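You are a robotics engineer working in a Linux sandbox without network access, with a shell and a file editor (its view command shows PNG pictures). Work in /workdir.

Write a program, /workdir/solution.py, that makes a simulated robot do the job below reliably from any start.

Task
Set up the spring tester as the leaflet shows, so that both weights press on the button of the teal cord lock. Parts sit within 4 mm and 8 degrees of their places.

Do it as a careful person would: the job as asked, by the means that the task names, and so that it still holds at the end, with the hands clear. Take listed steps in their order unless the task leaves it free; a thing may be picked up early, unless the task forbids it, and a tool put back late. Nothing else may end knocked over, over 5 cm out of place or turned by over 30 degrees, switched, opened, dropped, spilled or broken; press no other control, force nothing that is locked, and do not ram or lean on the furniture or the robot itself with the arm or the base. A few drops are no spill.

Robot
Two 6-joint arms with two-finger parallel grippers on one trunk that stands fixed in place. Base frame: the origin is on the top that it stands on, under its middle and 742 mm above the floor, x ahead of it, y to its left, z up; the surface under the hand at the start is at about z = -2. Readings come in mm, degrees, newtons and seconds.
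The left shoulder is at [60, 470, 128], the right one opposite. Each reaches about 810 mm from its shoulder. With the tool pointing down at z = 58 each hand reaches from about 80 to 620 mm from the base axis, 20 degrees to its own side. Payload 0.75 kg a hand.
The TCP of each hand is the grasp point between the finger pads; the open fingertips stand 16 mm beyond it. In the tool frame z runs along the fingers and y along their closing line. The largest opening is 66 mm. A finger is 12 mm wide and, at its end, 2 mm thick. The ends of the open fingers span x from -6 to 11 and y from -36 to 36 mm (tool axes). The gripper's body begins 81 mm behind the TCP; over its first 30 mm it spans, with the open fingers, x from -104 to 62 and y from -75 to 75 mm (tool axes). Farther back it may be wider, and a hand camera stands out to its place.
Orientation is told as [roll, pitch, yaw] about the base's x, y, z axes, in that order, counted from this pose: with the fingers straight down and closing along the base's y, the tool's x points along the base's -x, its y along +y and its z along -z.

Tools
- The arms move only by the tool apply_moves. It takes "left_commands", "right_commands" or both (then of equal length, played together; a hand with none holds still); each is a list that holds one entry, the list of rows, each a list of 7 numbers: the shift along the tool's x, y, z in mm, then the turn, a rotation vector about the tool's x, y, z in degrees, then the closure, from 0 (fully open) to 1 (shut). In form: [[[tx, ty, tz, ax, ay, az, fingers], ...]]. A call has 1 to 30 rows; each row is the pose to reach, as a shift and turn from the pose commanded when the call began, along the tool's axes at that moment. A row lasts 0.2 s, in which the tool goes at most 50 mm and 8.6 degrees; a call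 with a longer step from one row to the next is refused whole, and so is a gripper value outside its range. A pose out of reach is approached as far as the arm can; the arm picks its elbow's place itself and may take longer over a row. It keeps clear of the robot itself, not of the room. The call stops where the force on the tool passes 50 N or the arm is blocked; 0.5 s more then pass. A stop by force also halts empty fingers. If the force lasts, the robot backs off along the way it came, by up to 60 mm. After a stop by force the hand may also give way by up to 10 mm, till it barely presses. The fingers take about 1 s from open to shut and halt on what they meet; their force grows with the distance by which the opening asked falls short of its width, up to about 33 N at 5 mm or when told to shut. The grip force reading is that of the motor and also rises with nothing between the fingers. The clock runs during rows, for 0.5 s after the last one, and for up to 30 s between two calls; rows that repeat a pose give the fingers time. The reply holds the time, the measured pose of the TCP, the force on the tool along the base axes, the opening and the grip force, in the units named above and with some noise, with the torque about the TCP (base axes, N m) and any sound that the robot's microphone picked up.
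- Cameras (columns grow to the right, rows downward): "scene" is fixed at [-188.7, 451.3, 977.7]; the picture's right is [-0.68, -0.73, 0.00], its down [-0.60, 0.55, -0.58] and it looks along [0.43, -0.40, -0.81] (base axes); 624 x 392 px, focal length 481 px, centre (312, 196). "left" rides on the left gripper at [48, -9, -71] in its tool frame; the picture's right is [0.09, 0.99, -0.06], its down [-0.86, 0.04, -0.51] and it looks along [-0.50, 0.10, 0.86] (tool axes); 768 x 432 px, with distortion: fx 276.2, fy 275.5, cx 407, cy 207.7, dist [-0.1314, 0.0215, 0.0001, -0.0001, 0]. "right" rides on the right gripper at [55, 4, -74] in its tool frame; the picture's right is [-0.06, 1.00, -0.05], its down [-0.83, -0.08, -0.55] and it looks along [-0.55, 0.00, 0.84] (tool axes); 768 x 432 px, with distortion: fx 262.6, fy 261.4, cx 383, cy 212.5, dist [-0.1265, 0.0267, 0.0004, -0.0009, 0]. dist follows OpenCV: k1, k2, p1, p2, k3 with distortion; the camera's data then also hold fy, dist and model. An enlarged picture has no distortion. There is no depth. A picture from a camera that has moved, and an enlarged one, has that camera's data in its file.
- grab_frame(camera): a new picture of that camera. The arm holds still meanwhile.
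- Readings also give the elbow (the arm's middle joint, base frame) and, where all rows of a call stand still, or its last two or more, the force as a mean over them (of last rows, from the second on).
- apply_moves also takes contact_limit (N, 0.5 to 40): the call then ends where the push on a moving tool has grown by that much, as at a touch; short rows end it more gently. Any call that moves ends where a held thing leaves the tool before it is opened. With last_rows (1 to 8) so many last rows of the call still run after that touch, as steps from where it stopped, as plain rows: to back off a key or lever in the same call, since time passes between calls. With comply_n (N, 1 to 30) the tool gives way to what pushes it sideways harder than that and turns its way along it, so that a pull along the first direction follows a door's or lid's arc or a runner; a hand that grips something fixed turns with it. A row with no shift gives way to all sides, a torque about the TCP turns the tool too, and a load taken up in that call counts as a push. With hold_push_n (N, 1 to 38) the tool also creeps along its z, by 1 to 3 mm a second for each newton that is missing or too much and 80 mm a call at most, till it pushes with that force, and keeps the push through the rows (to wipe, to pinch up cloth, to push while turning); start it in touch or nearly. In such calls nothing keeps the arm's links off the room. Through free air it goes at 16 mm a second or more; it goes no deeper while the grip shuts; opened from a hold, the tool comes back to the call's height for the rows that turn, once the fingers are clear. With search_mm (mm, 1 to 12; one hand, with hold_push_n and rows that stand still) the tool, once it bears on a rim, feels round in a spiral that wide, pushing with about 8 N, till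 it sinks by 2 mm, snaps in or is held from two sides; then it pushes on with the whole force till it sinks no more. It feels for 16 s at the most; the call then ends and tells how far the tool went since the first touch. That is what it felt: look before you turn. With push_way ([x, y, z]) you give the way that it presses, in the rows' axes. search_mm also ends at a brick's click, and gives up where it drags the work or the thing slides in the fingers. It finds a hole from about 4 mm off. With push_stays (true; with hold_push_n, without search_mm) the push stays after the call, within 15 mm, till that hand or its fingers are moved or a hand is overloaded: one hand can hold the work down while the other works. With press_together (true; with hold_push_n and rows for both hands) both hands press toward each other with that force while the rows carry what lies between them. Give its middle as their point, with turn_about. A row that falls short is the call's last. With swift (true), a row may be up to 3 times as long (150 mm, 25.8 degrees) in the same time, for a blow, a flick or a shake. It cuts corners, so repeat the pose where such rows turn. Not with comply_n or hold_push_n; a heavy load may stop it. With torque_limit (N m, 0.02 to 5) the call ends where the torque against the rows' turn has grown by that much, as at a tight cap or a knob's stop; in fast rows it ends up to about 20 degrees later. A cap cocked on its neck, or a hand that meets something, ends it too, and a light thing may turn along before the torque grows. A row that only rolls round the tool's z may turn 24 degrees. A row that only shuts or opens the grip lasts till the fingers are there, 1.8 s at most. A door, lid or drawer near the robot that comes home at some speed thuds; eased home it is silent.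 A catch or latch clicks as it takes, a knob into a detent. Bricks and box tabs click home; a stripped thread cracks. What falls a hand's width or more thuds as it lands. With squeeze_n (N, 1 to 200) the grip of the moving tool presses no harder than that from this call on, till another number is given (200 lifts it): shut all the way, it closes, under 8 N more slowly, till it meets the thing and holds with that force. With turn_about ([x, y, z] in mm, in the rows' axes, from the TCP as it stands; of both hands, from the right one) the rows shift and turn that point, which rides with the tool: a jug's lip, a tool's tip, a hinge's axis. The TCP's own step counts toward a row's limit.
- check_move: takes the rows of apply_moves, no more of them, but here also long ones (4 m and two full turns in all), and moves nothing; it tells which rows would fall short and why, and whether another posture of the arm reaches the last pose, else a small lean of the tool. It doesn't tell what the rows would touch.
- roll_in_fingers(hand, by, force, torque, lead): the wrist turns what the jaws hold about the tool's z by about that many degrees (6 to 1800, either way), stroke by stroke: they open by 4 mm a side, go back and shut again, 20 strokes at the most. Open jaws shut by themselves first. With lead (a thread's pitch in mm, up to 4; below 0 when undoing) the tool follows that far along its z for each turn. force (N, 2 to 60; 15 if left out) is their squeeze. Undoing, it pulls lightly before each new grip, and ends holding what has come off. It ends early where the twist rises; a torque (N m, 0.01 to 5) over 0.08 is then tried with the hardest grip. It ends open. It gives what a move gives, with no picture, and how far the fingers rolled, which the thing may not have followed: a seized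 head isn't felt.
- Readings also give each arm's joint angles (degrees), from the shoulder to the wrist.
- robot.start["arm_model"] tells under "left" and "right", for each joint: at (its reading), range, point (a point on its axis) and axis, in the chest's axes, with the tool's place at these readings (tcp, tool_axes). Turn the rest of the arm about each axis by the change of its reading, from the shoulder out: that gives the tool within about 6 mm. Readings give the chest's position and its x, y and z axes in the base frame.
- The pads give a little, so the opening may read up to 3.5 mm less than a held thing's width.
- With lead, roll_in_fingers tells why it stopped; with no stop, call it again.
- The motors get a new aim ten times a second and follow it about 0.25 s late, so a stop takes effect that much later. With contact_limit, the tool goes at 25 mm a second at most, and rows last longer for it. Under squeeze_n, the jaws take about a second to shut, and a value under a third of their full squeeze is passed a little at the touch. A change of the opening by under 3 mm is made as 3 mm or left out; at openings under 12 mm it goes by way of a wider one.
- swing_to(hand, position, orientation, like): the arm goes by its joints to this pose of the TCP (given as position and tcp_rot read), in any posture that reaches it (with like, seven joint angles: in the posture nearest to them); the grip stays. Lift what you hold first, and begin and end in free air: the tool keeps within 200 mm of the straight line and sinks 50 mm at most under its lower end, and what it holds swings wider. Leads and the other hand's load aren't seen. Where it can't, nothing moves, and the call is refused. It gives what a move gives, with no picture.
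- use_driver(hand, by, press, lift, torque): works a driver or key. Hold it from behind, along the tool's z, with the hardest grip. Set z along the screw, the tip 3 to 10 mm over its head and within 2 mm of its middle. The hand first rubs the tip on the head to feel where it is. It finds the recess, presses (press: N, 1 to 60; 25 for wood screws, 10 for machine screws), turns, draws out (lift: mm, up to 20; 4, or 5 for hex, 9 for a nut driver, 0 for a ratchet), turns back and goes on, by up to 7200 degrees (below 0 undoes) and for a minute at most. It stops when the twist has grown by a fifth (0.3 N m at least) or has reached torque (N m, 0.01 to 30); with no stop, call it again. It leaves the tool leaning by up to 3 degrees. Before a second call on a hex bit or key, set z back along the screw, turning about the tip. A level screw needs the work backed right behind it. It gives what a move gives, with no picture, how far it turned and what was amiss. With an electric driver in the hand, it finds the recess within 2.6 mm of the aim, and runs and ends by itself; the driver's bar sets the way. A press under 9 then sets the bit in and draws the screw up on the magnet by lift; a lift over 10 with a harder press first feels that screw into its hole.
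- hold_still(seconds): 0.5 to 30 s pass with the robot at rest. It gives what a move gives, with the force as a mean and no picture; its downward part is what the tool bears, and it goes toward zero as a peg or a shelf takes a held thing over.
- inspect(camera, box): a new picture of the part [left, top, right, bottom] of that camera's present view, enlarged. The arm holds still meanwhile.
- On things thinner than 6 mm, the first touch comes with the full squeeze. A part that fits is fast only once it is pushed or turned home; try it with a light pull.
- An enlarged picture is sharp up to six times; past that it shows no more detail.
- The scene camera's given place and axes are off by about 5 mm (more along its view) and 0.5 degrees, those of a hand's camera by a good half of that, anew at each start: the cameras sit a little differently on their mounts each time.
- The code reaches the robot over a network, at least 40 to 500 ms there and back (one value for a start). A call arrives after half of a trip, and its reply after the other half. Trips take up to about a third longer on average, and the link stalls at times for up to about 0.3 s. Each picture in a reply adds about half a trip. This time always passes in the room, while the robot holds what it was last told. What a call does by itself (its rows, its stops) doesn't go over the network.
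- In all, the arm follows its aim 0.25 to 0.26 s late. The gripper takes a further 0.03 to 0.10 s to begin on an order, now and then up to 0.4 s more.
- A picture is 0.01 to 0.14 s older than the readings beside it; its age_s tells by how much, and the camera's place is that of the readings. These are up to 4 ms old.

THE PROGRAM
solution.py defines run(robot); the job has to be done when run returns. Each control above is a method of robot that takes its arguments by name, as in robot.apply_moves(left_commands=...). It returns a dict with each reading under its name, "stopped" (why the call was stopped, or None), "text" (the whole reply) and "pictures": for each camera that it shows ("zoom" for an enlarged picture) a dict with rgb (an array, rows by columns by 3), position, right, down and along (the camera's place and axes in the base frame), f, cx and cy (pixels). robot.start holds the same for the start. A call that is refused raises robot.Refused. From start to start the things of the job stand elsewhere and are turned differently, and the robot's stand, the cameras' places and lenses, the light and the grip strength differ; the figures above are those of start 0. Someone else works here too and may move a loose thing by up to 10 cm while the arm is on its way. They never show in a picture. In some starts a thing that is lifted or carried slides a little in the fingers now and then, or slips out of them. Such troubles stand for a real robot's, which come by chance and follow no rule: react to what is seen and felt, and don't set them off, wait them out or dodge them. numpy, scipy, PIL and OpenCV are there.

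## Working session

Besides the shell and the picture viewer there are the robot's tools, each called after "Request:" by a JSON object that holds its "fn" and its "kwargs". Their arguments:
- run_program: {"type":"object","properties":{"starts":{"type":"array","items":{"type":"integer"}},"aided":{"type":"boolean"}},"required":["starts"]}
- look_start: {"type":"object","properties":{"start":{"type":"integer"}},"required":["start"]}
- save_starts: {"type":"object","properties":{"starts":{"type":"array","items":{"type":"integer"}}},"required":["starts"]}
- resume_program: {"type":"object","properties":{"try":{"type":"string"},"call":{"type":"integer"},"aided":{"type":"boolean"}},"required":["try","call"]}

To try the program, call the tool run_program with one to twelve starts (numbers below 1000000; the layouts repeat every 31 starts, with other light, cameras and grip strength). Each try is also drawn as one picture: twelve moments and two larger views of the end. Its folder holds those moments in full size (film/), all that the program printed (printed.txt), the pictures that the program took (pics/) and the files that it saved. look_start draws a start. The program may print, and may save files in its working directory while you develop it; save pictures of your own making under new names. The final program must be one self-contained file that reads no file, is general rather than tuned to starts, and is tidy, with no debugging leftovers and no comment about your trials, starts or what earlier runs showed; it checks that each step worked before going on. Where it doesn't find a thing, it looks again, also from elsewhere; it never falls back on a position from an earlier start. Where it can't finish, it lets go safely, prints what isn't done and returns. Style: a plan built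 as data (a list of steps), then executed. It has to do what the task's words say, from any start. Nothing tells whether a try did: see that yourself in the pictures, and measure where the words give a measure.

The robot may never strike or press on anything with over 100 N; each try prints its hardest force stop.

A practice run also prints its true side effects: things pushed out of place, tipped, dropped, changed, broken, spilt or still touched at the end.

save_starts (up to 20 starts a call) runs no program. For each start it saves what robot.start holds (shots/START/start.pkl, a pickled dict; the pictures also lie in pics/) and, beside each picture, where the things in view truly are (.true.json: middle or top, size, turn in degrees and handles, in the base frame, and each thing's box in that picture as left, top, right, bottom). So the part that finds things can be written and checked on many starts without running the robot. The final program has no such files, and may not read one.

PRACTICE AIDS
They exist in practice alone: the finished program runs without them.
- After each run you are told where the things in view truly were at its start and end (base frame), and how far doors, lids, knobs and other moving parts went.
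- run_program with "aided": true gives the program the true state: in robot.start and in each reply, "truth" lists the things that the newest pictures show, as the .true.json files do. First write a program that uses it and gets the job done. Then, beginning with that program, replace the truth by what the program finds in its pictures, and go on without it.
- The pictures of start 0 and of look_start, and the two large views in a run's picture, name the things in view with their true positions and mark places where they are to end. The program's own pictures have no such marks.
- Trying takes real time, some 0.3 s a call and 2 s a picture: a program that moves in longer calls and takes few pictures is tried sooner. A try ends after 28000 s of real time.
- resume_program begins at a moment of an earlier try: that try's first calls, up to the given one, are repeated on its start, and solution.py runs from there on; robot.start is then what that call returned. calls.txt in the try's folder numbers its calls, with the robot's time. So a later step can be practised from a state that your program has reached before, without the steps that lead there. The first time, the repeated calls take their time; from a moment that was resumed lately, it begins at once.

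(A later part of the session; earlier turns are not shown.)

```bash
cd /workdir && ls && cat build.sh && wc -l src/*.py && cat src/f_job.py
```

```text
build.sh
debug.txt
dev
pics
runs
shots
solution.py
src
start0
tools
v
#!/bin/bash
# ./build.sh [debug [stop-at-step]]
cd /workdir
cat src/*.py > solution.py
if [ "$1" = debug ]; then cat dev/debug_tail.py >> solution.py; echo "STOP='$2'" >> solution.py; fi
python3 -c "import runpy;runpy.run_path('solution.py')" && wc -l solution.py
   96 src/a_geom.py
  229 src/b_arm.py
  202 src/c_shapes.py
  177 src/d_vision.py
  229 src/e_world.py
  551 src/f_job.py
 1484 total
# ---------------------------------------------------------------- the job

# How far a thing may be from where it is expected: three shifts and three turns.
UNCALIBRATED = (12, 12, 12, 3, 3, 6)
SPOTTED = (6, 6, 4, 1, 1, 8)
FALLEN = (6, 6, 5, 4, 4, 8)
KNOWN = (3, 3, 4, 0.6, 0.6, 3)
SWAYING = (3, 3, 3, 2, 2, 1)
JUST_SEEN = (1, 1, 0.5, 0.1, 0.1, 0.5)
SEATED = (1.5, 1.5, 3, 2, 2, 2)
HELD_FAST = (1, 0.7, 1, 0.5, 1, 0.5)
SLIPPED = (2.5, 0.7, 2.5, 1, 4, 1)
# How far an arm may be from its readings: six joint angles, then the camera's shifts and turns.
ARM_DOUBT = np.array([1.5, 0.5, 0.5, 4, 1.5, 1.7, 2.5, 2.5, 2.5, 0.25, 0.25, 0.25])
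# The least scores of a thing: where it is expected, after a long search, and at first sight.
CONFIRMED, LIKELY, SURE = 0.33, 0.48, 0.58


def score_of(sighting):
    return sighting.score


class Job:
    def __init__(self, robot):
        self.robot = robot
        self.arms = [Arm(robot, "left"), Arm(robot, "right")]
        self.world = World(self.arms)
        self.arm = self.arms[0]  # the one at work; the other waits at its side
        self.aimed = (self.arm, self.arm.q)  # where it was last sent
        self.kind, self.holder, self.seat, self.depth = None, None, None, 0.0  # the fitting at hand
        self.held, self.grip, self.width = None, None, 0.0  # the thing in the fingers, its pose in the tool, its width
        self.origin, self.relay = None, None  # where it was picked up, and where it is to lie for a better hold

    # ---- moving

    def hand(self):
        """Balls that fill the working hand and what it holds."""
        if self.held is None:
            return hand_balls(self.arm.opening)
        points = carry(self.grip, self.held.shape.edges(100 * X, 12)[0])
        return np.vstack([hand_balls(self.width), np.insert(points, 3, 3.0, axis=1)])

    def go(self, tool):
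        self.aimed = (self.arm, self.arm.solve(tool))
        way = self.world.route(self.arm, tool, self.hand(), self.held)
        if way is None:
            raise Trouble(f"the {self.arm.side} arm has no clear way")
        self.arm.glide(way)
        if norm((self.arm.tool() - tool)[:3, 3]) > 15:
            raise Trouble(f"the {self.arm.side} arm fell short of its goal")

    def visit(self, tools, merits):
        """Goes to the best of some tool poses that there is a clear way to, and tells which it is."""
        for best in np.argsort(-merits)[:8]:
            if self.world.route(self.arm, tools[best], self.hand(), self.held) is not None:
                self.go(tools[best])
                return best
        raise Trouble(f"the {self.arm.side} hand has no room to look from")

    def rise(self, height):
        start = self.arm.tool()
        self.arm.follow(np.array([self.arm.raised(self.arm.q, start[2, 3] + up)
                                  for up in height * np.linspace(0, 1, int(height / 6) + 3)[1:] ** 1.5]))

    def use(self, arm):
        if arm is not self.arm:
            self.go(self.arm.home)
            self.arm = arm

    def park_both(self):
        for arm in sorted(self.arms, key=lambda arm: -arm.tool()[2, 3]):
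            self.arm = arm
            arm.bend_elbow()
            self.go(arm.home)

    # ---- looking

    def look(self, shape=None, pose=None, margin=12):
        """A picture from the working hand: enlarged round a shape, or whole."""
        arm, points = self.arm, None
        arm.come_to_rest()
        if shape is not None:
            points = (carry(pose, shape.corners)[:, None] + box(*[(-margin, margin)] * 2, [0])).reshape(-1, 3)
        picture = self.robot.inspect(camera=arm.side, box=arm.window(points))["pictures"]["zoom"]
        if self.held:
            self.held.pose = arm.tool() @ self.grip
        view = View(picture, arm.tool() @ arm.mount, (finger_shape(arm.opening), arm.tool()), arm.greens)
        if shape is None:
            view.sample_green()
        return view

    def sight(self, thing, doubt):
        """Measures a thing where it is expected, and tells whether it is there."""
        view, others, sightings = self.look(thing.shape, thing.pose), self.world.solids(thing), []
        if view.outline(thing.shape, thing.pose, others)[2] < 0.2:  # a mere corner doesn't tell how far down it is
            doubt = (*doubt[:2], 0.5, *doubt[3:])
        for farther in np.outer((0, -1, 1), doubt[2] * unit(thing.middle() - view.camera[:3, 3])):
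            sightings.append(view.locate(thing.kind, shift(farther) @ thing.pose, shift(thing.middle()), doubt, others))
            if sightings[0].score > SURE:
                break
        sighting = max(sightings, key=score_of)
        if sighting.score > CONFIRMED:
            self.world.note(thing, sighting)
        return sighting.score > CONFIRMED

    def suspects(self, view, kind, yaws=(0, 180)):
        """For each place in a whole picture where a thing of a kind may be, its possible poses, marked if fallen."""
        world = self.world
        seats = [self.goal(), shift(self.depth * Z) @ self.goal()] if kind is self.kind else []
        if kind is POST and world.rack.score:
            seats += list(world.rack.pose @ shift(RACK_HOLES))
        for pose in seats:
            if view.shows(carry(pose, np.outer((0.3, 1), kind.shape.height * Z))).all():
                yield [(pose, False)]
        for place, yaw in itertools.islice(view.patches(kind, world.table + kind.deck - 3), 4):
            lift = world.top_at(place, kind) - world.table
            place = place + world.table * Z + lift * (view.camera[:3, 3] - place) / view.camera[2, 3]
            yield [(kind.lying(rest, yaw + more, place), number > 0) for number, rest in enumerate(kind.rests)
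                   for more in (yaws if abs(turn(rest)[0, 2]) > 0.1 else kind.headings)]

    def examine(self, kind, guesses, doubt):
        """The best fit among the guesses at one place, in an enlarged picture."""
        view = self.look(kind.shape, guesses[0][0], 20)
        others = self.world.solids(*self.world.loose(kind))
        sightings = []
        for guess, fallen in guesses:
            pose = guess
            for _ in range(2):
                pivot = shift(carry(pose, kind.shape.middle))
                sighting = view.locate(kind, pose, pivot, FALLEN if fallen else doubt, others)
                pose = sighting.pose
                if sighting.score < 0.15:
                    break
            score = sighting.score * (0.85 if fallen else 1) * min(1, sighting.share / 0.55) + 0.12 * kind.plain
            afloat = carry(pose, kind.shape.corners)[:, 2].min() - carry(guess, kind.shape.corners)[:, 2].min()
            sightings.append(sighting._replace(score=score - (afloat / (9 * doubt[2])) ** 2))
        return max(sightings, key=score_of)

    def scan(self, view, effort, earlier):
        """Looks in a whole picture for what is missing.

        Effort 1 tries more poses; effort 2 also takes poorer fits, the `earlier` ones of this search included.
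        """
        world = self.world
        yaws, least = range(0, 360, 180 if effort < 1 else 30), SURE if effort < 2 else LIKELY
        for kind in dict.fromkeys(thing.kind for thing in world.things if not thing.score):
            earlier[kind] += [self.examine(kind, guesses, SPOTTED) for guesses in self.suspects(view, kind, yaws)
                              if all(rival.score < 0.7 for rival in world.rivals(kind, guesses[0][0]))]
            for sighting in sorted(earlier[kind], key=score_of, reverse=True):
                missing = [thing for thing in world.loose(kind) if not thing.score]
                rivals = world.rivals(kind, sighting.pose)
                convincing = sighting.score > max([least, *map(score_of, rivals)])
                if missing and convincing and not world.is_mistaken(kind, sighting.pose):
                    world.note(missing[0], sighting)
                    for rival in rivals:
                        rival.score = 0.0

    def coverage(self, arm, tools, places):
        """Which places (columns) the camera sees well from each tool pose (rows), past the fingers and their load."""
        cameras = tools @ arm.mount
        rays = unit(places - cameras[:, None, :3, 3])
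        right, down, along = np.moveaxis(rays @ cameras[:, :3, :3], 2, 0)
        side, top = 0.8 * arm.lens["cx"] / arm.lens["f"], -0.78 * arm.lens["cy"] / arm.lens["f"]
        tip = carry(inverse(arm.mount), PINCH)
        bottom = max(tip[1] / tip[2] - 0.1, top + 0.25)
        sees = (abs(right) < side * along) & (down > top * along) & (down < bottom * along) & (rays[..., 2] < -0.76)
        if self.held:
            corners = carry(inverse(arm.mount) @ self.grip, self.held.shape.corners)
            low, high = (corners / corners[:, 2:]).min(0) - 0.1, (corners / corners[:, 2:]).max(0) + 0.1
            sees &= (down < low[1] * along) | (right < low[0] * along) | (right > high[0] * along)
        return sees

    def sweep(self, arms, near=None):
        """Yields whole pictures, each of where most is still unseen, and the share that has never been seen."""
        world = self.world
        places = box(range(40, 560, 20), range(-480, 450, 20), [world.table])
        places = places[TRUNK.gap(places) > 10]
        need, fresh = np.ones(len(places)), np.ones(len(places), bool)
        if near is not None:
            need = 0.003 + np.exp(-(norm((places - near)[:, :2], axis=1) / 110) ** 2)
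        aims = box(range(100, 500, 75), range(-350, 351, 100), [world.table])
        choices = []
        for arm in arms:
            tools, costs = world.vantages(arm, aims, 370, self.hand(), self.held)
            choices.append((arm, tools, costs, self.coverage(arm, tools, places)))
        for _ in range(24):
            gains = [sees @ need / (4 + costs + 0.005 * arm.travel(tools) + 3 * (arm is not self.arm))
                     for arm, tools, costs, sees in choices]
            which = np.argmax([gain.max(initial=0) for gain in gains])
            arm, tools, costs, sees = choices[which]
            self.use(arm)
            if not self.held and arm.opening < WIDEST - 5:
                arm.fingers(WIDEST)
            best = self.visit(tools, gains[which])
            need[sees[best]] *= 0.1
            fresh &= ~sees[best]
            costs += 4 * (norm((tools - tools[best])[:, :3, 3], axis=1) < 60)
            yield self.look(), fresh.mean()

    def seek(self, thing):
        """Searches for a thing and its like, first round where it was last seen."""
        alike, earlier = self.world.loose(thing.kind), defaultdict(list)
        for lost in alike + [self.world.rack] * (thing.kind is POST):
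            lost.score = 0.0
        arms = [self.arm] if self.held else self.world.workers
        for number, (view, _) in enumerate(self.sweep(arms, None if thing.pose is None else thing.middle())):
            self.scan(view, number // 3, earlier)
            if (all if number < 12 else any)(lost.score for lost in alike):
                return
        raise Trouble(f"the {thing.kind.name} is nowhere to be seen")

    def spot_base(self, view):
        sightings = [self.examine(BASE, guesses, UNCALIBRATED) for guesses in self.suspects(view, BASE)]
        return max((sighting for sighting in sightings if sighting.score > 0.55), key=score_of, default=None)

    def calibrate(self):
        """Learns the joints' and cameras' errors and the table's height by viewing the base from many sides.

        An arm that is too far off for that takes no part in the job.
        """
        world, records = self.world, []
        sighting = next(filter(None, (self.spot_base(view) for view, _ in self.sweep(self.arms, 200 * X))), None)
        if sighting is None:
            raise Trouble("the base is nowhere to be seen")
        world.note(world.base, sighting)

        def adopt(values):
            for arm, errors in zip(self.arms, values[:24].reshape(2, 12) * ARM_DOUBT):
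                arm.offsets, arm.mount = errors[:6], arm.told_mount @ nudge(errors[6:])
            world.base.pose = frame(turn(values[27] * Z), values[24:27])

        def misfit(values):
            adopt(values)
            return np.concatenate([values[:24], [values[26] / 10]] + [
                weight @ as_six(inverse(world.base.pose @ pivot) @ arm.tool(q) @ arm.mount @ seen @ pivot)
                for arm, q, seen, pivot, weight in records])

        values = np.concatenate([np.zeros(24), sighting.pose[:3, 3], [heading(sighting.pose[:3, 0])]])
        world.workers = [arm for arm in self.arms
                         if len(world.vantages(arm, world.base.middle(), 230, self.hand())[0]) >= 8]
        for arm in sorted(world.workers, key=lambda arm: arm is not self.arm):
            self.use(arm)
            visited = []
            for distance in (320, 260, *[230] * 12):
                tools, costs = world.vantages(arm, world.base.middle(), distance, self.hand())
                novelty = [norm((arm.solve(tools) - q) * (1, 1, 1, 1, 1, 0.4), axis=1) for q in visited]
                self.visit(tools, np.min(novelty or [0], 0) / 25 - costs)
                visited.append(arm.q)
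                sighting = self.spot_base(self.look())
                if sighting:
                    pivot = inverse(sighting.pose) @ shift(carry(sighting.pose, BASE.shape.middle))
                    spread = inverse(sighting.certainty) + np.diag([0.16] * 3 + [0.06] * 3)
                    weight = np.linalg.cholesky(inverse(spread)).T
                    records.append((arm, arm.q, inverse(arm.tool() @ arm.mount) @ sighting.pose, pivot, weight))
                    values = least_squares(misfit, values, loss="soft_l1", f_scale=2.0, ftol=1e-4).x
                    adopt(values)
                    world.table = values[26]
                    errors = norm(misfit(values)[25:].reshape(-1, 6), axis=1)
                    if sum(error < 6 for error, record in zip(errors, records) if record[0] is arm) >= 8:
                        break
            else:
                raise Trouble(f"the {arm.side} hand's views of the base disagree")

    def survey(self):
        """Finds all the parts and the obstacles."""
        earlier = defaultdict(list)
        for number, (view, unseen) in enumerate(self.sweep(self.world.workers)):
            self.scan(view, number // 4 - 2, earlier)
            self.world.map_table(view)
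            if unseen < 0.04 and all(thing.score for thing in self.world.things):
                break
        self.world.map_obstacles()

    # ---- handling

    def hover(self, thing, tool):
        """The pose straight above a grasp from which the fingertips are clear of the thing."""
        return shift((carry(thing.pose, thing.shape.corners)[:, 2].max() - carry(tool, PINCH)[2] + 22) * Z) @ tool

    def goal(self):
        return self.holder.pose @ self.seat

    def choose(self, travel):
        """The part to fetch and the way to take it. One that lies at the seat comes first."""
        parts = self.world.loose(self.kind)
        if not all(thing.score for thing in parts):
            self.seek(min(parts, key=score_of))
        parts = [thing for thing in parts if norm((thing.middle() - self.goal()[:3, 3])[:2]) < 60] or parts
        thing, move = min(((thing, self.world.plan(thing, self.goal(), self.depth + 15, travel)) for thing in parts),
                          key=lambda option: option[1].cost)
        if not np.isfinite(move.cost):
            thing.score = 0.0
            raise Trouble(f"no hand can get at the {thing.kind.name}")
        return thing, move

    def approach(self):
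        """Brings a hand over a part, looking and planning again until the plan holds from close by."""
        world, looks = self.world, 0
        for _ in range(7):
            thing, move = self.choose(travel=0.002 * max(looks ** 3, 1))
            above = self.hover(thing, move.tool)
            if looks and move.arm is self.arm and abs(as_six(inverse(self.arm.tool()) @ above)).max() < 9:
                return thing, move
            self.use(move.arm)
            if abs(self.arm.opening - move.width - SPARE) > 3:
                self.arm.fingers(move.width + SPARE)
            self.go(above)
            looks += 1
            if not self.sight(thing, KNOWN):
                thing.score, looks = 0.0, 0
            for other in world.things:
                if looks and other is not thing and other.score and other.seat is None and other.shape.gap(
                        carry(inverse(other.pose) @ move.tool, PINCH)) < move.width / 2 + 25:
                    self.sight(other, KNOWN)
        raise Trouble(f"the {thing.kind.name} is not where it is seen from afar")

    def take(self, thing, move):
        arm, above = self.arm, self.hover(thing, move.tool)
        arm.settle(above, within=1.2)
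        arm.line(move.tool, step=6)
        arm.settle(move.tool, within=0.7)
        arm.fingers(move.width - 2, rows=5)
        arm.fingers(0)
        self.held, self.grip, self.width = thing, inverse(arm.tool()) @ thing.pose, move.width
        self.origin, self.relay = thing.pose, move.goal
        self.check_grip()
        arm.load = thing.kind.weight
        self.rise(above[2, 3] - move.tool[2, 3])
        self.measure_grip()

    def check_grip(self):
        if not -4 < self.arm.opening - self.width < 1.5:
            raise Trouble(f"the fingers do not hold the {self.held.kind.name}")

    def measure_grip(self):
        """Sees how the held thing sits in the fingers now."""
        self.check_grip()
        thing = self.held
        view = self.look(thing.shape, self.arm.tool() @ self.grip)
        pivot = self.arm.tool() @ shift(PINCH)

        def slipped(x, z, tip, doubt=SLIPPED):
            pose = pivot @ nudge(np.array([x, 0, z, 0, tip, 0])) @ inverse(pivot) @ thing.pose
            return view.locate(thing.kind, pose, pivot, doubt, self.world.solids(thing))

        sighting = slipped(0, 0, 0, HELD_FAST)
        for slips in (box([0], [0], (0, -8, 8)), box((-7, 0, 7), (-7, 0, 7), range(-45, 46, 15))):
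            sighting = max([sighting, *itertools.starmap(slipped, slips)], key=lambda sighting: sighting.support)
            if sighting.score > LIKELY:
                break
        if sighting.score < CONFIRMED:
            raise Trouble(f"the {thing.kind.name} can't be made out in the fingers")
        thing.pose, self.grip = sighting.pose, inverse(self.arm.tool()) @ sighting.pose

    def tool_for(self, goal, rise):
        """Among the like poses of the held thing at a goal, the one that suits the arm best."""
        poses = goal @ np.array(self.held.kind.spins)
        tools = poses @ inverse(self.grip)
        costs = self.world.access(self.arm, tools, self.width, self.held, rise) + 0.001 * self.arm.travel(tools)
        return poses[costs.argmin()], costs.min()

    def release(self):
        """Opens the fingers and draws them up clear of what they held."""
        arm, thing = self.arm, self.held
        thing.pose, self.held, arm.load = arm.tool() @ self.grip, None, 0.0
        arm.fingers(self.width + SPARE, rows=4)
        self.rise((self.hover(thing, arm.tool()) - arm.tool())[2, 3])

    def wiggle(self, tool):
        """Circles round a pose under a light push, so that chamfers can draw the held thing in."""
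        phase = np.linspace(0, 1, 22)
        circle = 1.5 * np.sin(np.pi * phase)[:, None] * turns_about(2, 900 * phase)[..., 0]
        self.arm.follow(self.arm.solve(shift(circle) @ tool), press=3.0)

    def lower(self, tool_at, heights):
        """Steps down through heights until something holds the hand up, and tells the height reached."""
        for height in heights:
            self.arm.line(tool_at(height), step=4)
            lag = (self.arm.tool() - tool_at(height))[2, 3]
            if lag > 4.5:
                break
        return height + lag

    def put_down(self, goal):
        pose, _ = self.tool_for(goal, 30)
        self.go(shift(30 * Z) @ pose @ inverse(self.grip))
        self.measure_grip()
        tool = pose @ inverse(self.grip)
        self.lower(lambda height: shift(height * Z) @ tool, np.arange(12, -20, -2.5))
        self.release()

    def lookout(self, tool):
        """A tool pose as it is or, where the held thing hides too much of the holder, the best one near it."""
        arm, thing, holder, fingers = self.arm, self.held, self.holder, finger_shape(self.arm.opening)

        def merit(offset):
            there = shift(offset) @ tool
            view = View(arm.lens, there @ arm.mount, (fingers, there), arm.greens)
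            share = view.outline(holder.shape, holder.pose, [(thing.shape, there @ self.grip)])[2]
            return min(share, 0.3) - norm(offset) / 1000

        if merit(0 * Z) > 0.2:
            return tool
        offsets = box(*[range(-90, 91, 30)] * 2, (0, 45))
        costs = self.world.strain(arm, shift(np.linspace(0, offsets, 8)) @ tool, self.hand(), thing)
        return shift(max(offsets[costs.max(0) <= costs[0] + 1.5], key=merit)) @ tool

    def insert(self):
        """Lines the held thing up by eye over its seat, and lowers it in."""
        arm, thing, base, holder, depth = self.arm, self.held, self.world.base, self.holder, self.depth
        for _ in range(3):
            pose, cost = self.tool_for(self.goal(), depth + 15)
            if not np.isfinite(cost):
                self.set_aside()
                raise Trouble(f"the {thing.kind.name} can't reach its seat as it is held")
            before = holder.pose
            self.go(self.lookout(aloft(pose @ inverse(self.grip), depth + 15, thing.kind)))
            if not self.sight(holder, KNOWN if holder is base else SWAYING):
                self.seek(base)
            elif norm((holder.pose - before)[:3, 3]) < 10:
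                break
        else:
            raise Trouble(f"the {holder.kind.name} is not where it is seen from afar")
        seat = inverse(before) @ pose

        def tool_at(height):
            return holder.pose @ shift((height + thing.kind.short) * Z) @ seat @ inverse(self.grip)

        self.measure_grip()
        arm.line(tool_at(depth + 15), step=8, free=True)
        arm.line(tool_at(depth + 5), step=4, free=True)
        if holder is base:
            self.sight(base, JUST_SEEN)
        self.measure_grip()
        mating = box((-42, 42) if thing.kind is BRIDGE else [0], [0], [0])
        arm.settle(tool_at(depth + 2.5), within=0.6, points=carry(self.grip, mating), tries=8)
        heights = np.array([*np.arange(depth, max(depth - 7, 0.5), -2), *np.arange(depth - 11, 3, -7), -0.5])
        height = self.lower(tool_at, heights)
        for _ in range(2):
            if height > 1.8:
                self.wiggle(tool_at(height - 1))
                height = self.lower(tool_at, heights[heights < height - 2])
        if height > 3:
            arm.line(tool_at(depth + 6), step=4)
            raise Trouble(f"the {thing.kind.name} caught on the rim")
        self.release()
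        self.rise(max(tool_at(depth + 10)[2, 3] - arm.tool()[2, 3], 1))
        self.sight(holder, JUST_SEEN if holder is base else SWAYING)
        thing.pose = holder.pose @ seat

    def is_seated(self, thing):
        error = inverse(self.goal()) @ thing.pose
        off = carry(error, thing.shape.middle) - thing.shape.middle
        return norm(off[:2]) < 3 and abs(off[2]) < 3.5 and min(
            angle_between(error[:3, 2], spin[:3, 2]) for spin in thing.kind.spins) < 6

    def fit(self, kind, x, z, depth):
        """Fetches a part, lowers it by `depth` to its place on the base or the rod, and sees that it sits there."""
        world, thing = self.world, self.held
        self.kind, self.seat, self.depth = kind, shift((x, 0, z)), depth
        self.holder = world.rod if kind is WEIGHT else world.base
        for _ in range(6):
            if self.held is None:
                thing, move = self.approach()
                if self.is_seated(thing):
                    break
                self.take(thing, move)
            if self.relay is not None:
                self.put_down(self.relay)
                continue
            self.insert()
            if self.sight(thing, SEATED) and self.is_seated(thing):
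                break
        else:
            raise Trouble(f"the {kind.name} is not seen in its seat")
        world.attach(thing, self.holder, x, z)

    def check_tester(self):
        """Looks in under the bridge: the cord lock has to be there, with the loaded rod standing on its button."""
        world, base, rod = self.world, self.world.base, self.world.rod
        lock = carry(base.pose, box((-2, 0, 2), (-2, 0, 2), range(33, 42)))
        tools, costs = world.vantages(self.arm, lock[-1], 230, self.hand())
        across = unit((tools @ self.arm.mount)[:, :3, 3] - lock[-1]) @ base.pose[:3, 1]
        self.visit(tools, 30 * abs(across) - costs)
        if not (self.sight(base, KNOWN) and self.sight(rod, SEATED)) or abs(rod.seat[2, 3] - 42) > 3.5:
            raise Trouble("the loaded rod is not seen at the button's height")
        view = self.look(base.shape, base.pose)
        if LOCK.colour(*view.at(view.tints, view.project(lock)).T).mean() < 0.15:
            raise Trouble("the cord lock is not seen under the rod")

    def set_aside(self):
        """Lays what the hand holds down on a clear stretch of the table, or else where it came from."""
        if self.held:
            options = [self.tool_for(pose, 30) for pose in self.world.free_poses(self.held)]
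            pose, cost = min(options, key=lambda option: option[1], default=(None, np.inf))
            self.put_down(pose if np.isfinite(cost) else self.origin)

    def recover(self, failures):
        """Draws the hand up. It opens if it has lost what it held, and gives up a hold that keeps failing."""
        self.world.shunned.append(self.aimed)
        if self.held and not -4 < self.arm.opening - self.width < 1.5:
            self.held.pose, self.held.score = self.arm.tool() @ self.grip, 0.0
            self.held, self.arm.load = None, 0.0
            self.arm.fingers(min(max(self.arm.opening, self.width) + SPARE, WIDEST))
        if self.arm.tool()[2, 3] < 220:
            self.rise(40)
        if failures % 3 == 0:
            self.set_aside()


Step = namedtuple("Step", "name action details", defaults=[()])
PLAN = [
    Step("raise both hands", Job.park_both),
    Step("measure the arms against the base", Job.calibrate),
    Step("find the parts", Job.survey),
    Step("nest into the base's pocket", Job.fit, (NEST, 0, 12, 6)),
    Step("cord lock into the nest, button up", Job.fit, (LOCK, 0, 20, 8)),
    Step("first post into the base", Job.fit, (POST, -42, 8.5, 9.5)),
    Step("second post into the base", Job.fit, (POST, 42, 8.5, 9.5)),
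    Step("bridge onto the posts", Job.fit, (BRIDGE, 0, 58, 9.5)),
    Step("push rod through the bridge", Job.fit, (ROD, 0, 43.5, 28.5)),
    Step("first weight onto the rod", Job.fit, (WEIGHT, 0, 41, 50)),
    Step("second weight onto the rod", Job.fit, (WEIGHT, 0, 59, 32)),
    Step("check the tester from the side", Job.check_tester),
    Step("take both hands away", Job.park_both),
]


def attempt(job, step, tries=9):
    """Does a step, recovering and trying again where it fails, and tells whether it worked."""
    job.world.shunned.clear()
    for number in range(tries):
        try:
            if number:
                job.recover(number)
            step.action(job, *step.details)
            return True
        except (Trouble, job.robot.Refused) as trouble:
            print(f"{step.name}: {trouble}")
    return False


def run(robot):
    job = Job(robot)
    for number, step in enumerate(PLAN):
        if not attempt(job, step):
            attempt(job, Step("lay the part down", Job.set_aside), 2)
            attempt(job, PLAN[-1], 2)
            print("Not done: " + "; ".join(step.name for step in PLAN[number:]))
            return
    print("The spring tester is set up.")
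```

```bash
cd /workdir && cat src/e_world.py
```

```text
# ---------------------------------------------------------------- what is where, and how to get there

PINCH = np.array([3.0, 0, 14.5])  # the gripping point between the fingertips
SPARE = 10.0  # how much wider than a thing the fingers open
Move = namedtuple("Move", "cost arm tool width goal")


def leaning(tilts):
    """Tool poses that point down and lean, with the camera's side low for positive tilts."""
    return frame(turns_about(1, -np.asarray(tilts, float)) @ TOOL_DOWN)


def aloft(tools, rise, kind):
    """Tool poses that much higher, from which the camera sees past a held thing."""
    aside = np.maximum(kind.aside[0], kind.aside[1] * tools[..., 2:3, 0])
    return shift(rise * Z - aside * unit(tools[..., :3, 0] * (1, 1, 0))) @ tools


HOLDS = leaning(np.arange(-135, 136, 7.5)) @ shift(-PINCH)


class World:
    def __init__(self, arms):
        self.arms, self.workers = arms, []  # both arms, and those that are calibrated
        self.things = [Thing(kind) for kind in (BASE, RACK, BRIDGE, WEIGHT, WEIGHT, ROD, NEST, POST, POST, LOCK)]
        self.base, self.rack, self.rod = (self.loose(kind)[0] for kind in (BASE, RACK, ROD))
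        self.table = 0.0
        self.shunned = []  # arms and postures in which the present step has failed
        self.seen, self.bare = np.zeros((2, *MAP.shape[:2]), bool)
        # Until the table has been looked over, tall things may stand anywhere and leaflets all along the back.
        self.room, self.mapped = np.zeros(MAP.shape[:2]), False
        self.leaflets = [shift((380, y, 0)) for y in (-420, 0, 420)]

    def loose(self, kind):
        return [thing for thing in self.things if thing.kind is kind and thing.seat is None]

    def known(self):
        return [thing for thing in self.things if thing.score]

    def solids(self, *but):
        return [(TRUNK, np.eye(4))] + [(thing.shape, thing.pose) for thing in self.known() if thing not in but]

    def rivals(self, kind, pose):
        """The things, known to lie at a pose, that could be mistaken for one of a kind."""
        return [thing for thing in self.known() if kind in STEEL and thing.kind in STEEL and thing.seat is None
                and norm((thing.middle() - carry(pose, kind.shape.middle))[:2]) < 1.3 * thing.kind.size + 3]

    def is_mistaken(self, kind, pose):
        """Whether what looks like a loose part is a fitted one, or a picture on a leaflet."""
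        middle = carry(pose, kind.shape.middle)
        fitted = [carry(holder.pose, place) for holder in self.things for other, place in holder.bears if other is kind]
        return (any(norm(place - middle) < 12 for place in fitted)
                or self.mapped and any(LEAFLET.gap(carry(inverse(leaflet), middle)) < -3 for leaflet in self.leaflets))

    def note(self, thing, sighting):
        thing.pose, thing.score = sighting.pose, sighting.score
        if thing is self.base and self.rod.seat is not None:
            self.rod.pose = thing.pose @ self.rod.seat
        elif thing.seat is not None:
            thing.seat = inverse(self.base.pose) @ thing.pose

    def attach(self, thing, holder, x, z):
        """From now on a fitted part counts as a piece of its holder; the rod, which sways, stays apart."""
        if thing is self.rod:
            thing.seat = inverse(holder.pose) @ thing.pose
        else:
            holder.kind = replace(holder.kind, shape=holder.shape.joined(thing.shape, x, z))
            holder.bears.append((thing.kind, thing.shape.middle + (x, 0, z)))
            self.things.remove(thing)

    def top_at(self, place, kind):
        """The height of what a thing would lie on at a place: the table, or a larger flat thing."""
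        return self.table + max([0] + [
            thing.kind.deck for thing in self.known() if thing.shape.lines and thing.kind.size > kind.size + 5
            and thing.shape.gap(carry(inverse(thing.pose), (*place[:2], self.table + 7))) < 0])

    def map_table(self, view):
        tints, covered = view.from_above(self.table)
        covered[covered] = view.shows(MAP[covered] + self.table * Z, self.solids())
        self.seen |= covered
        self.bare |= covered & (blurred(is_table(*tints[:2]), 3) > 0.7)

    def map_obstacles(self):
        """Finds the two leaflets by their front feet; whatever else covers the table counts as clutter."""
        bare, covered = self.bare.astype(np.float32), (self.seen & ~self.bare).astype(np.float32)
        around = box(*[np.arange(-95, 96) * CELL] * 2, [0]).reshape(191, 191, 3)
        yaws, merits = np.arange(-40, 41, 2.0), []
        for yaw in yaws:
            depth, side, _ = np.moveaxis(around @ turn(yaw * Z), 2, 0)
            front, foot, under = (((abs(side) < 210) & (depth > a) & (depth < b)).astype(np.float32)
                                  for a, b in ((-15, 0), (0, 15), (6, 180)))
            merits.append(np.minimum(cv2.filter2D(bare, -1, front), cv2.filter2D(covered, -1, foot))
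                          - cv2.filter2D(bare, -1, foot + 0.3 * under) - 0.5 * cv2.filter2D(covered, -1, front))
        merits = np.array(merits) * (abs(MAP[..., 0] - 430) < 150)
        self.leaflets = []
        while len(self.leaflets) < 2 and merits.max() > 60:
            best, row, column = np.unravel_index(merits.argmax(), merits.shape)
            self.leaflets.append(frame(turn(yaws[best] * Z), MAP[row, column] + self.table * Z))
            merits *= abs(MAP[..., 1] - MAP[row, column, 1]) > 390
        clutter = (blurred(covered, 5) > 0.7) | (blurred(self.seen, 40) < 0.05)
        for shape, pose in self.solids():
            for z in (5, 38):
                clutter &= shape.gap(carry(inverse(pose), MAP + (self.table + z) * Z)) > 14
        self.room, self.mapped = CELL * cv2.distanceTransform(np.uint8(~clutter), cv2.DIST_L2, 5), True

    def gaps(self, arm, q, hand, *but, now=False):
        """How far the arm stays from each obstacle (rows) in each posture (columns).

        The other hand counts where it is `now`, or else at its home, to which it will have gone.
        """
        centres, radii = arm.body(q, hand)
        cells = np.clip((centres[..., :2] - MAP[0, 0, :2]) / CELL + 0.5, 0, np.array(MAP.shape[:2]) - 1).astype(int)
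        height, clutter = centres[..., 2] - self.table, 42 if self.mapped else 100
        room = self.room[cells[..., 0], cells[..., 1]]
        gaps = [height + 3, -FENCE.gap(centres), np.maximum(room - 4, height - clutter)]
        for shape, pose in (*self.solids(*but), *[(LEAFLET, pose) for pose in self.leaflets],
                            *[(HAND, other.tool() if now else other.home) for other in self.arms if other is not arm]):
            local = carry(inverse(pose), centres)
            gap = norm(local - shape.middle, axis=-1) - shape.radius
            close = gap < radii + 30
            gap[close] = shape.gap(local[close])
            gaps.append(gap)
        return (np.array(gaps) - radii).min(-1)

    def strain(self, arm, tools, hand, *but, margin=12.0):
        """How awkward and how cramped tool poses are; infinite for those that can't be taken."""
        q = arm.solve(tools)
        slack = np.minimum(q - LOWEST, HIGHEST - q)
        possible = (slack > 0).all(-1) & (tools[..., 2, 2] < -0.1)
        q, slack, tools = q[possible], slack[possible], tools[possible]
        gaps = self.gaps(arm, q, hand, *but)
        cramped = np.maximum(1 - gaps / margin, 0) ** 2 + 2 * np.maximum(1 - 6 * gaps / margin, 0) ** 2
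        cramped[gaps < -2] = np.inf
        awkward = (np.maximum(1 - slack / 20, 0) ** 2).sum(1) + (q[:, 3] / 150) ** 2 + (q[:, 5] / 220) ** 2
        awkward += (np.maximum(38 - q[:, 2], 0) / 10) ** 2  # a stretched arm aims badly
        awkward += sum(2 * np.exp(-(norm(q - posture, axis=1) / 25) ** 2)
                       for failed, posture in self.shunned if failed is arm)
        cost = np.full(possible.shape, np.inf)
        cost[possible] = cramped.sum(0) + awkward + 2 * (tools[:, 2, 0] + 0.2) ** 2 + 10 * tools[:, 2, 1] ** 2
        return cost

    def vantages(self, arm, points, distance, hand, *but):
        """Tool poses from which the camera looks at one of the points past the fingertips, and their costs.

        Where the arm reaches only a few, the camera also looks sideways and from farther off.
        """
        facing = shift(np.reshape(points, (-1, 1, 1, 3))) @ ANY_SPIN[::2, None] @ leaning([-30, -10, 10, 30])
        for sideways, least in ((0, 0), (0.3, 260), (0.3, 320), (0.4, 380), (0.4, 440)):
            rays = max(distance, least) * unit(box([-0.27], np.unique(sideways * np.arange(-2, 3)), [1]))
            tools = (facing.reshape(-1, 1, 4, 4) @ shift(-arm.mount[:3, 3] - rays)).reshape(-1, 4, 4)
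            costs = self.strain(arm, tools, hand, *but, margin=40.0)
            if (costs < 4).sum() >= 8:
                break
        return tools[costs < 4], costs[costs < 4]

    def route(self, arm, goal, hand, *but):
        """Closely spaced postures that lead to a tool pose clear of everything, or None."""
        start, end = arm.q, arm.solve(goal)
        wanted = np.minimum(self.gaps(arm, np.array([start, end]), hand, *but, now=True).min(1) - 1, 20)
        lowest = min(arm.tool()[2, 3], goal[2, 3])
        if norm((goal - arm.tool())[:2, 3]) > 50 or abs(end - start).max() > 30:
            lowest = self.table + 110 + hand[:, 2].max()
        best = (-np.inf, None)
        detours = itertools.product((0, 40, 90, 140, 190), (0, 60, 130, 200, -61), *[(0, -35, -80)] * 2)
        for rise, inward, *ends in sorted(detours, key=norm):
            first, last = arm.raised(start, lowest + rise, ends[0]), arm.raised(end, lowest + rise, ends[1])
            corners = [start, first, arm.raised((first + last) / 2, lowest + rise, inward), last, end]
            way = np.vstack([np.linspace(a, b, 30) for a, b in zip(corners, corners[1:])])
            gaps = self.gaps(arm, way, hand, *but, now=True).min(1)
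            if (gaps >= wanted).all():
                return way
            best = max(best, ((gaps - np.minimum(wanted - 2, 4)).min(), way), key=lambda option: option[0])
        return best[1] if best[0] >= 0 else None

    def access(self, arm, tools, width, thing, rise):
        """The cost of coming down onto tool poses from that much higher."""
        hand = hand_balls(min(width + SPARE, WIDEST))
        costs = self.strain(arm, tools, hand, thing)
        for higher in (shift(rise / 2 * Z) @ tools, shift(rise * Z) @ tools, aloft(tools, rise, thing.kind)):
            possible = np.isfinite(costs)
            costs[possible] = np.maximum(costs[possible], self.strain(arm, higher[possible], hand, thing))
        return costs

    def holds(self, thing, pose, rise=30.0, travel=0.0):
        """For each arm, grip and tilt: the best tool pose for holding a thing at a pose, and its cost."""
        shape = (len(self.workers), len(thing.kind.grips), len(HOLDS))
        tools, costs = np.zeros((*shape, 4, 4)), np.zeros(shape)
        for (i, arm), (j, (grip, width)) in itertools.product(enumerate(self.workers), enumerate(thing.kind.grips)):
            options = pose @ np.array(thing.kind.spins)[:, None] @ nudge(grip) @ HOLDS
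            cost = self.access(arm, options, width, thing, rise) + 0.2 * j + grip[3] / 30
            cost += travel * arm.travel(options)
            tools[i, j], costs[i, j] = options[cost.argmin(0), range(len(HOLDS))], cost.min(0)
        return tools, costs

    def free_poses(self, thing):
        """Ways to lay a thing down on clear stretches of the table."""
        places = MAP[::6, ::6].reshape(-1, 3) + self.table * Z
        gaps = [shape.gap(carry(inverse(pose), places + z * Z)) for shape, pose in self.solids(thing) for z in (5, 38)]
        room = np.min([(self.room * self.bare)[::6, ::6].ravel(), *gaps], 0)
        merit = np.minimum(room, 80) - 0.15 * norm(places - (230, 0, 0), axis=1)
        merit[room <= thing.shape.radius + 8] = -np.inf
        for _ in range(7):
            if np.isfinite(merit.max()):
                place = places[merit.argmax()]
                merit[norm(places - place, axis=1) < 70] = -np.inf
                for rest in thing.kind.parks:
                    stands = abs(turn(rest)[2, 2]) > 0.99 and not thing.shape.lines
                    for yaw in range(0, 360, 360 if stands else 45):
                        yield thing.kind.lying(rest, yaw, place)

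    def plan(self, thing, goal, rise, travel):
        """The best way to take a thing to its goal, or else to a place on the table that leads on to it."""
        tools, taking = self.holds(thing, thing.pose, travel=travel)
        placing = self.holds(thing, goal, rise)
        placing = placing[1] + 60 * placing[0][..., 2, 0] ** 4

        def best(costs, pose):
            arm, grip, tilt = np.unravel_index(costs.argmin(), costs.shape)
            return Move(costs.min(), self.workers[arm], tools[arm, grip, tilt], thing.kind.grips[grip][1], pose)

        moves = [best(taking + placing, None)]
        if moves[0].cost > 6:
            relays = [(pose, self.holds(thing, pose)[1] + 1.5) for pose in self.free_poses(thing)]
            for _ in range(3):
                placing = np.min([placing] + [there + (there + placing).min() for _, there in relays], 0)
            moves += [best(taking + there + (there + placing).min(), pose) for pose, there in relays]
        return min(moves, key=lambda move: move.cost)
```

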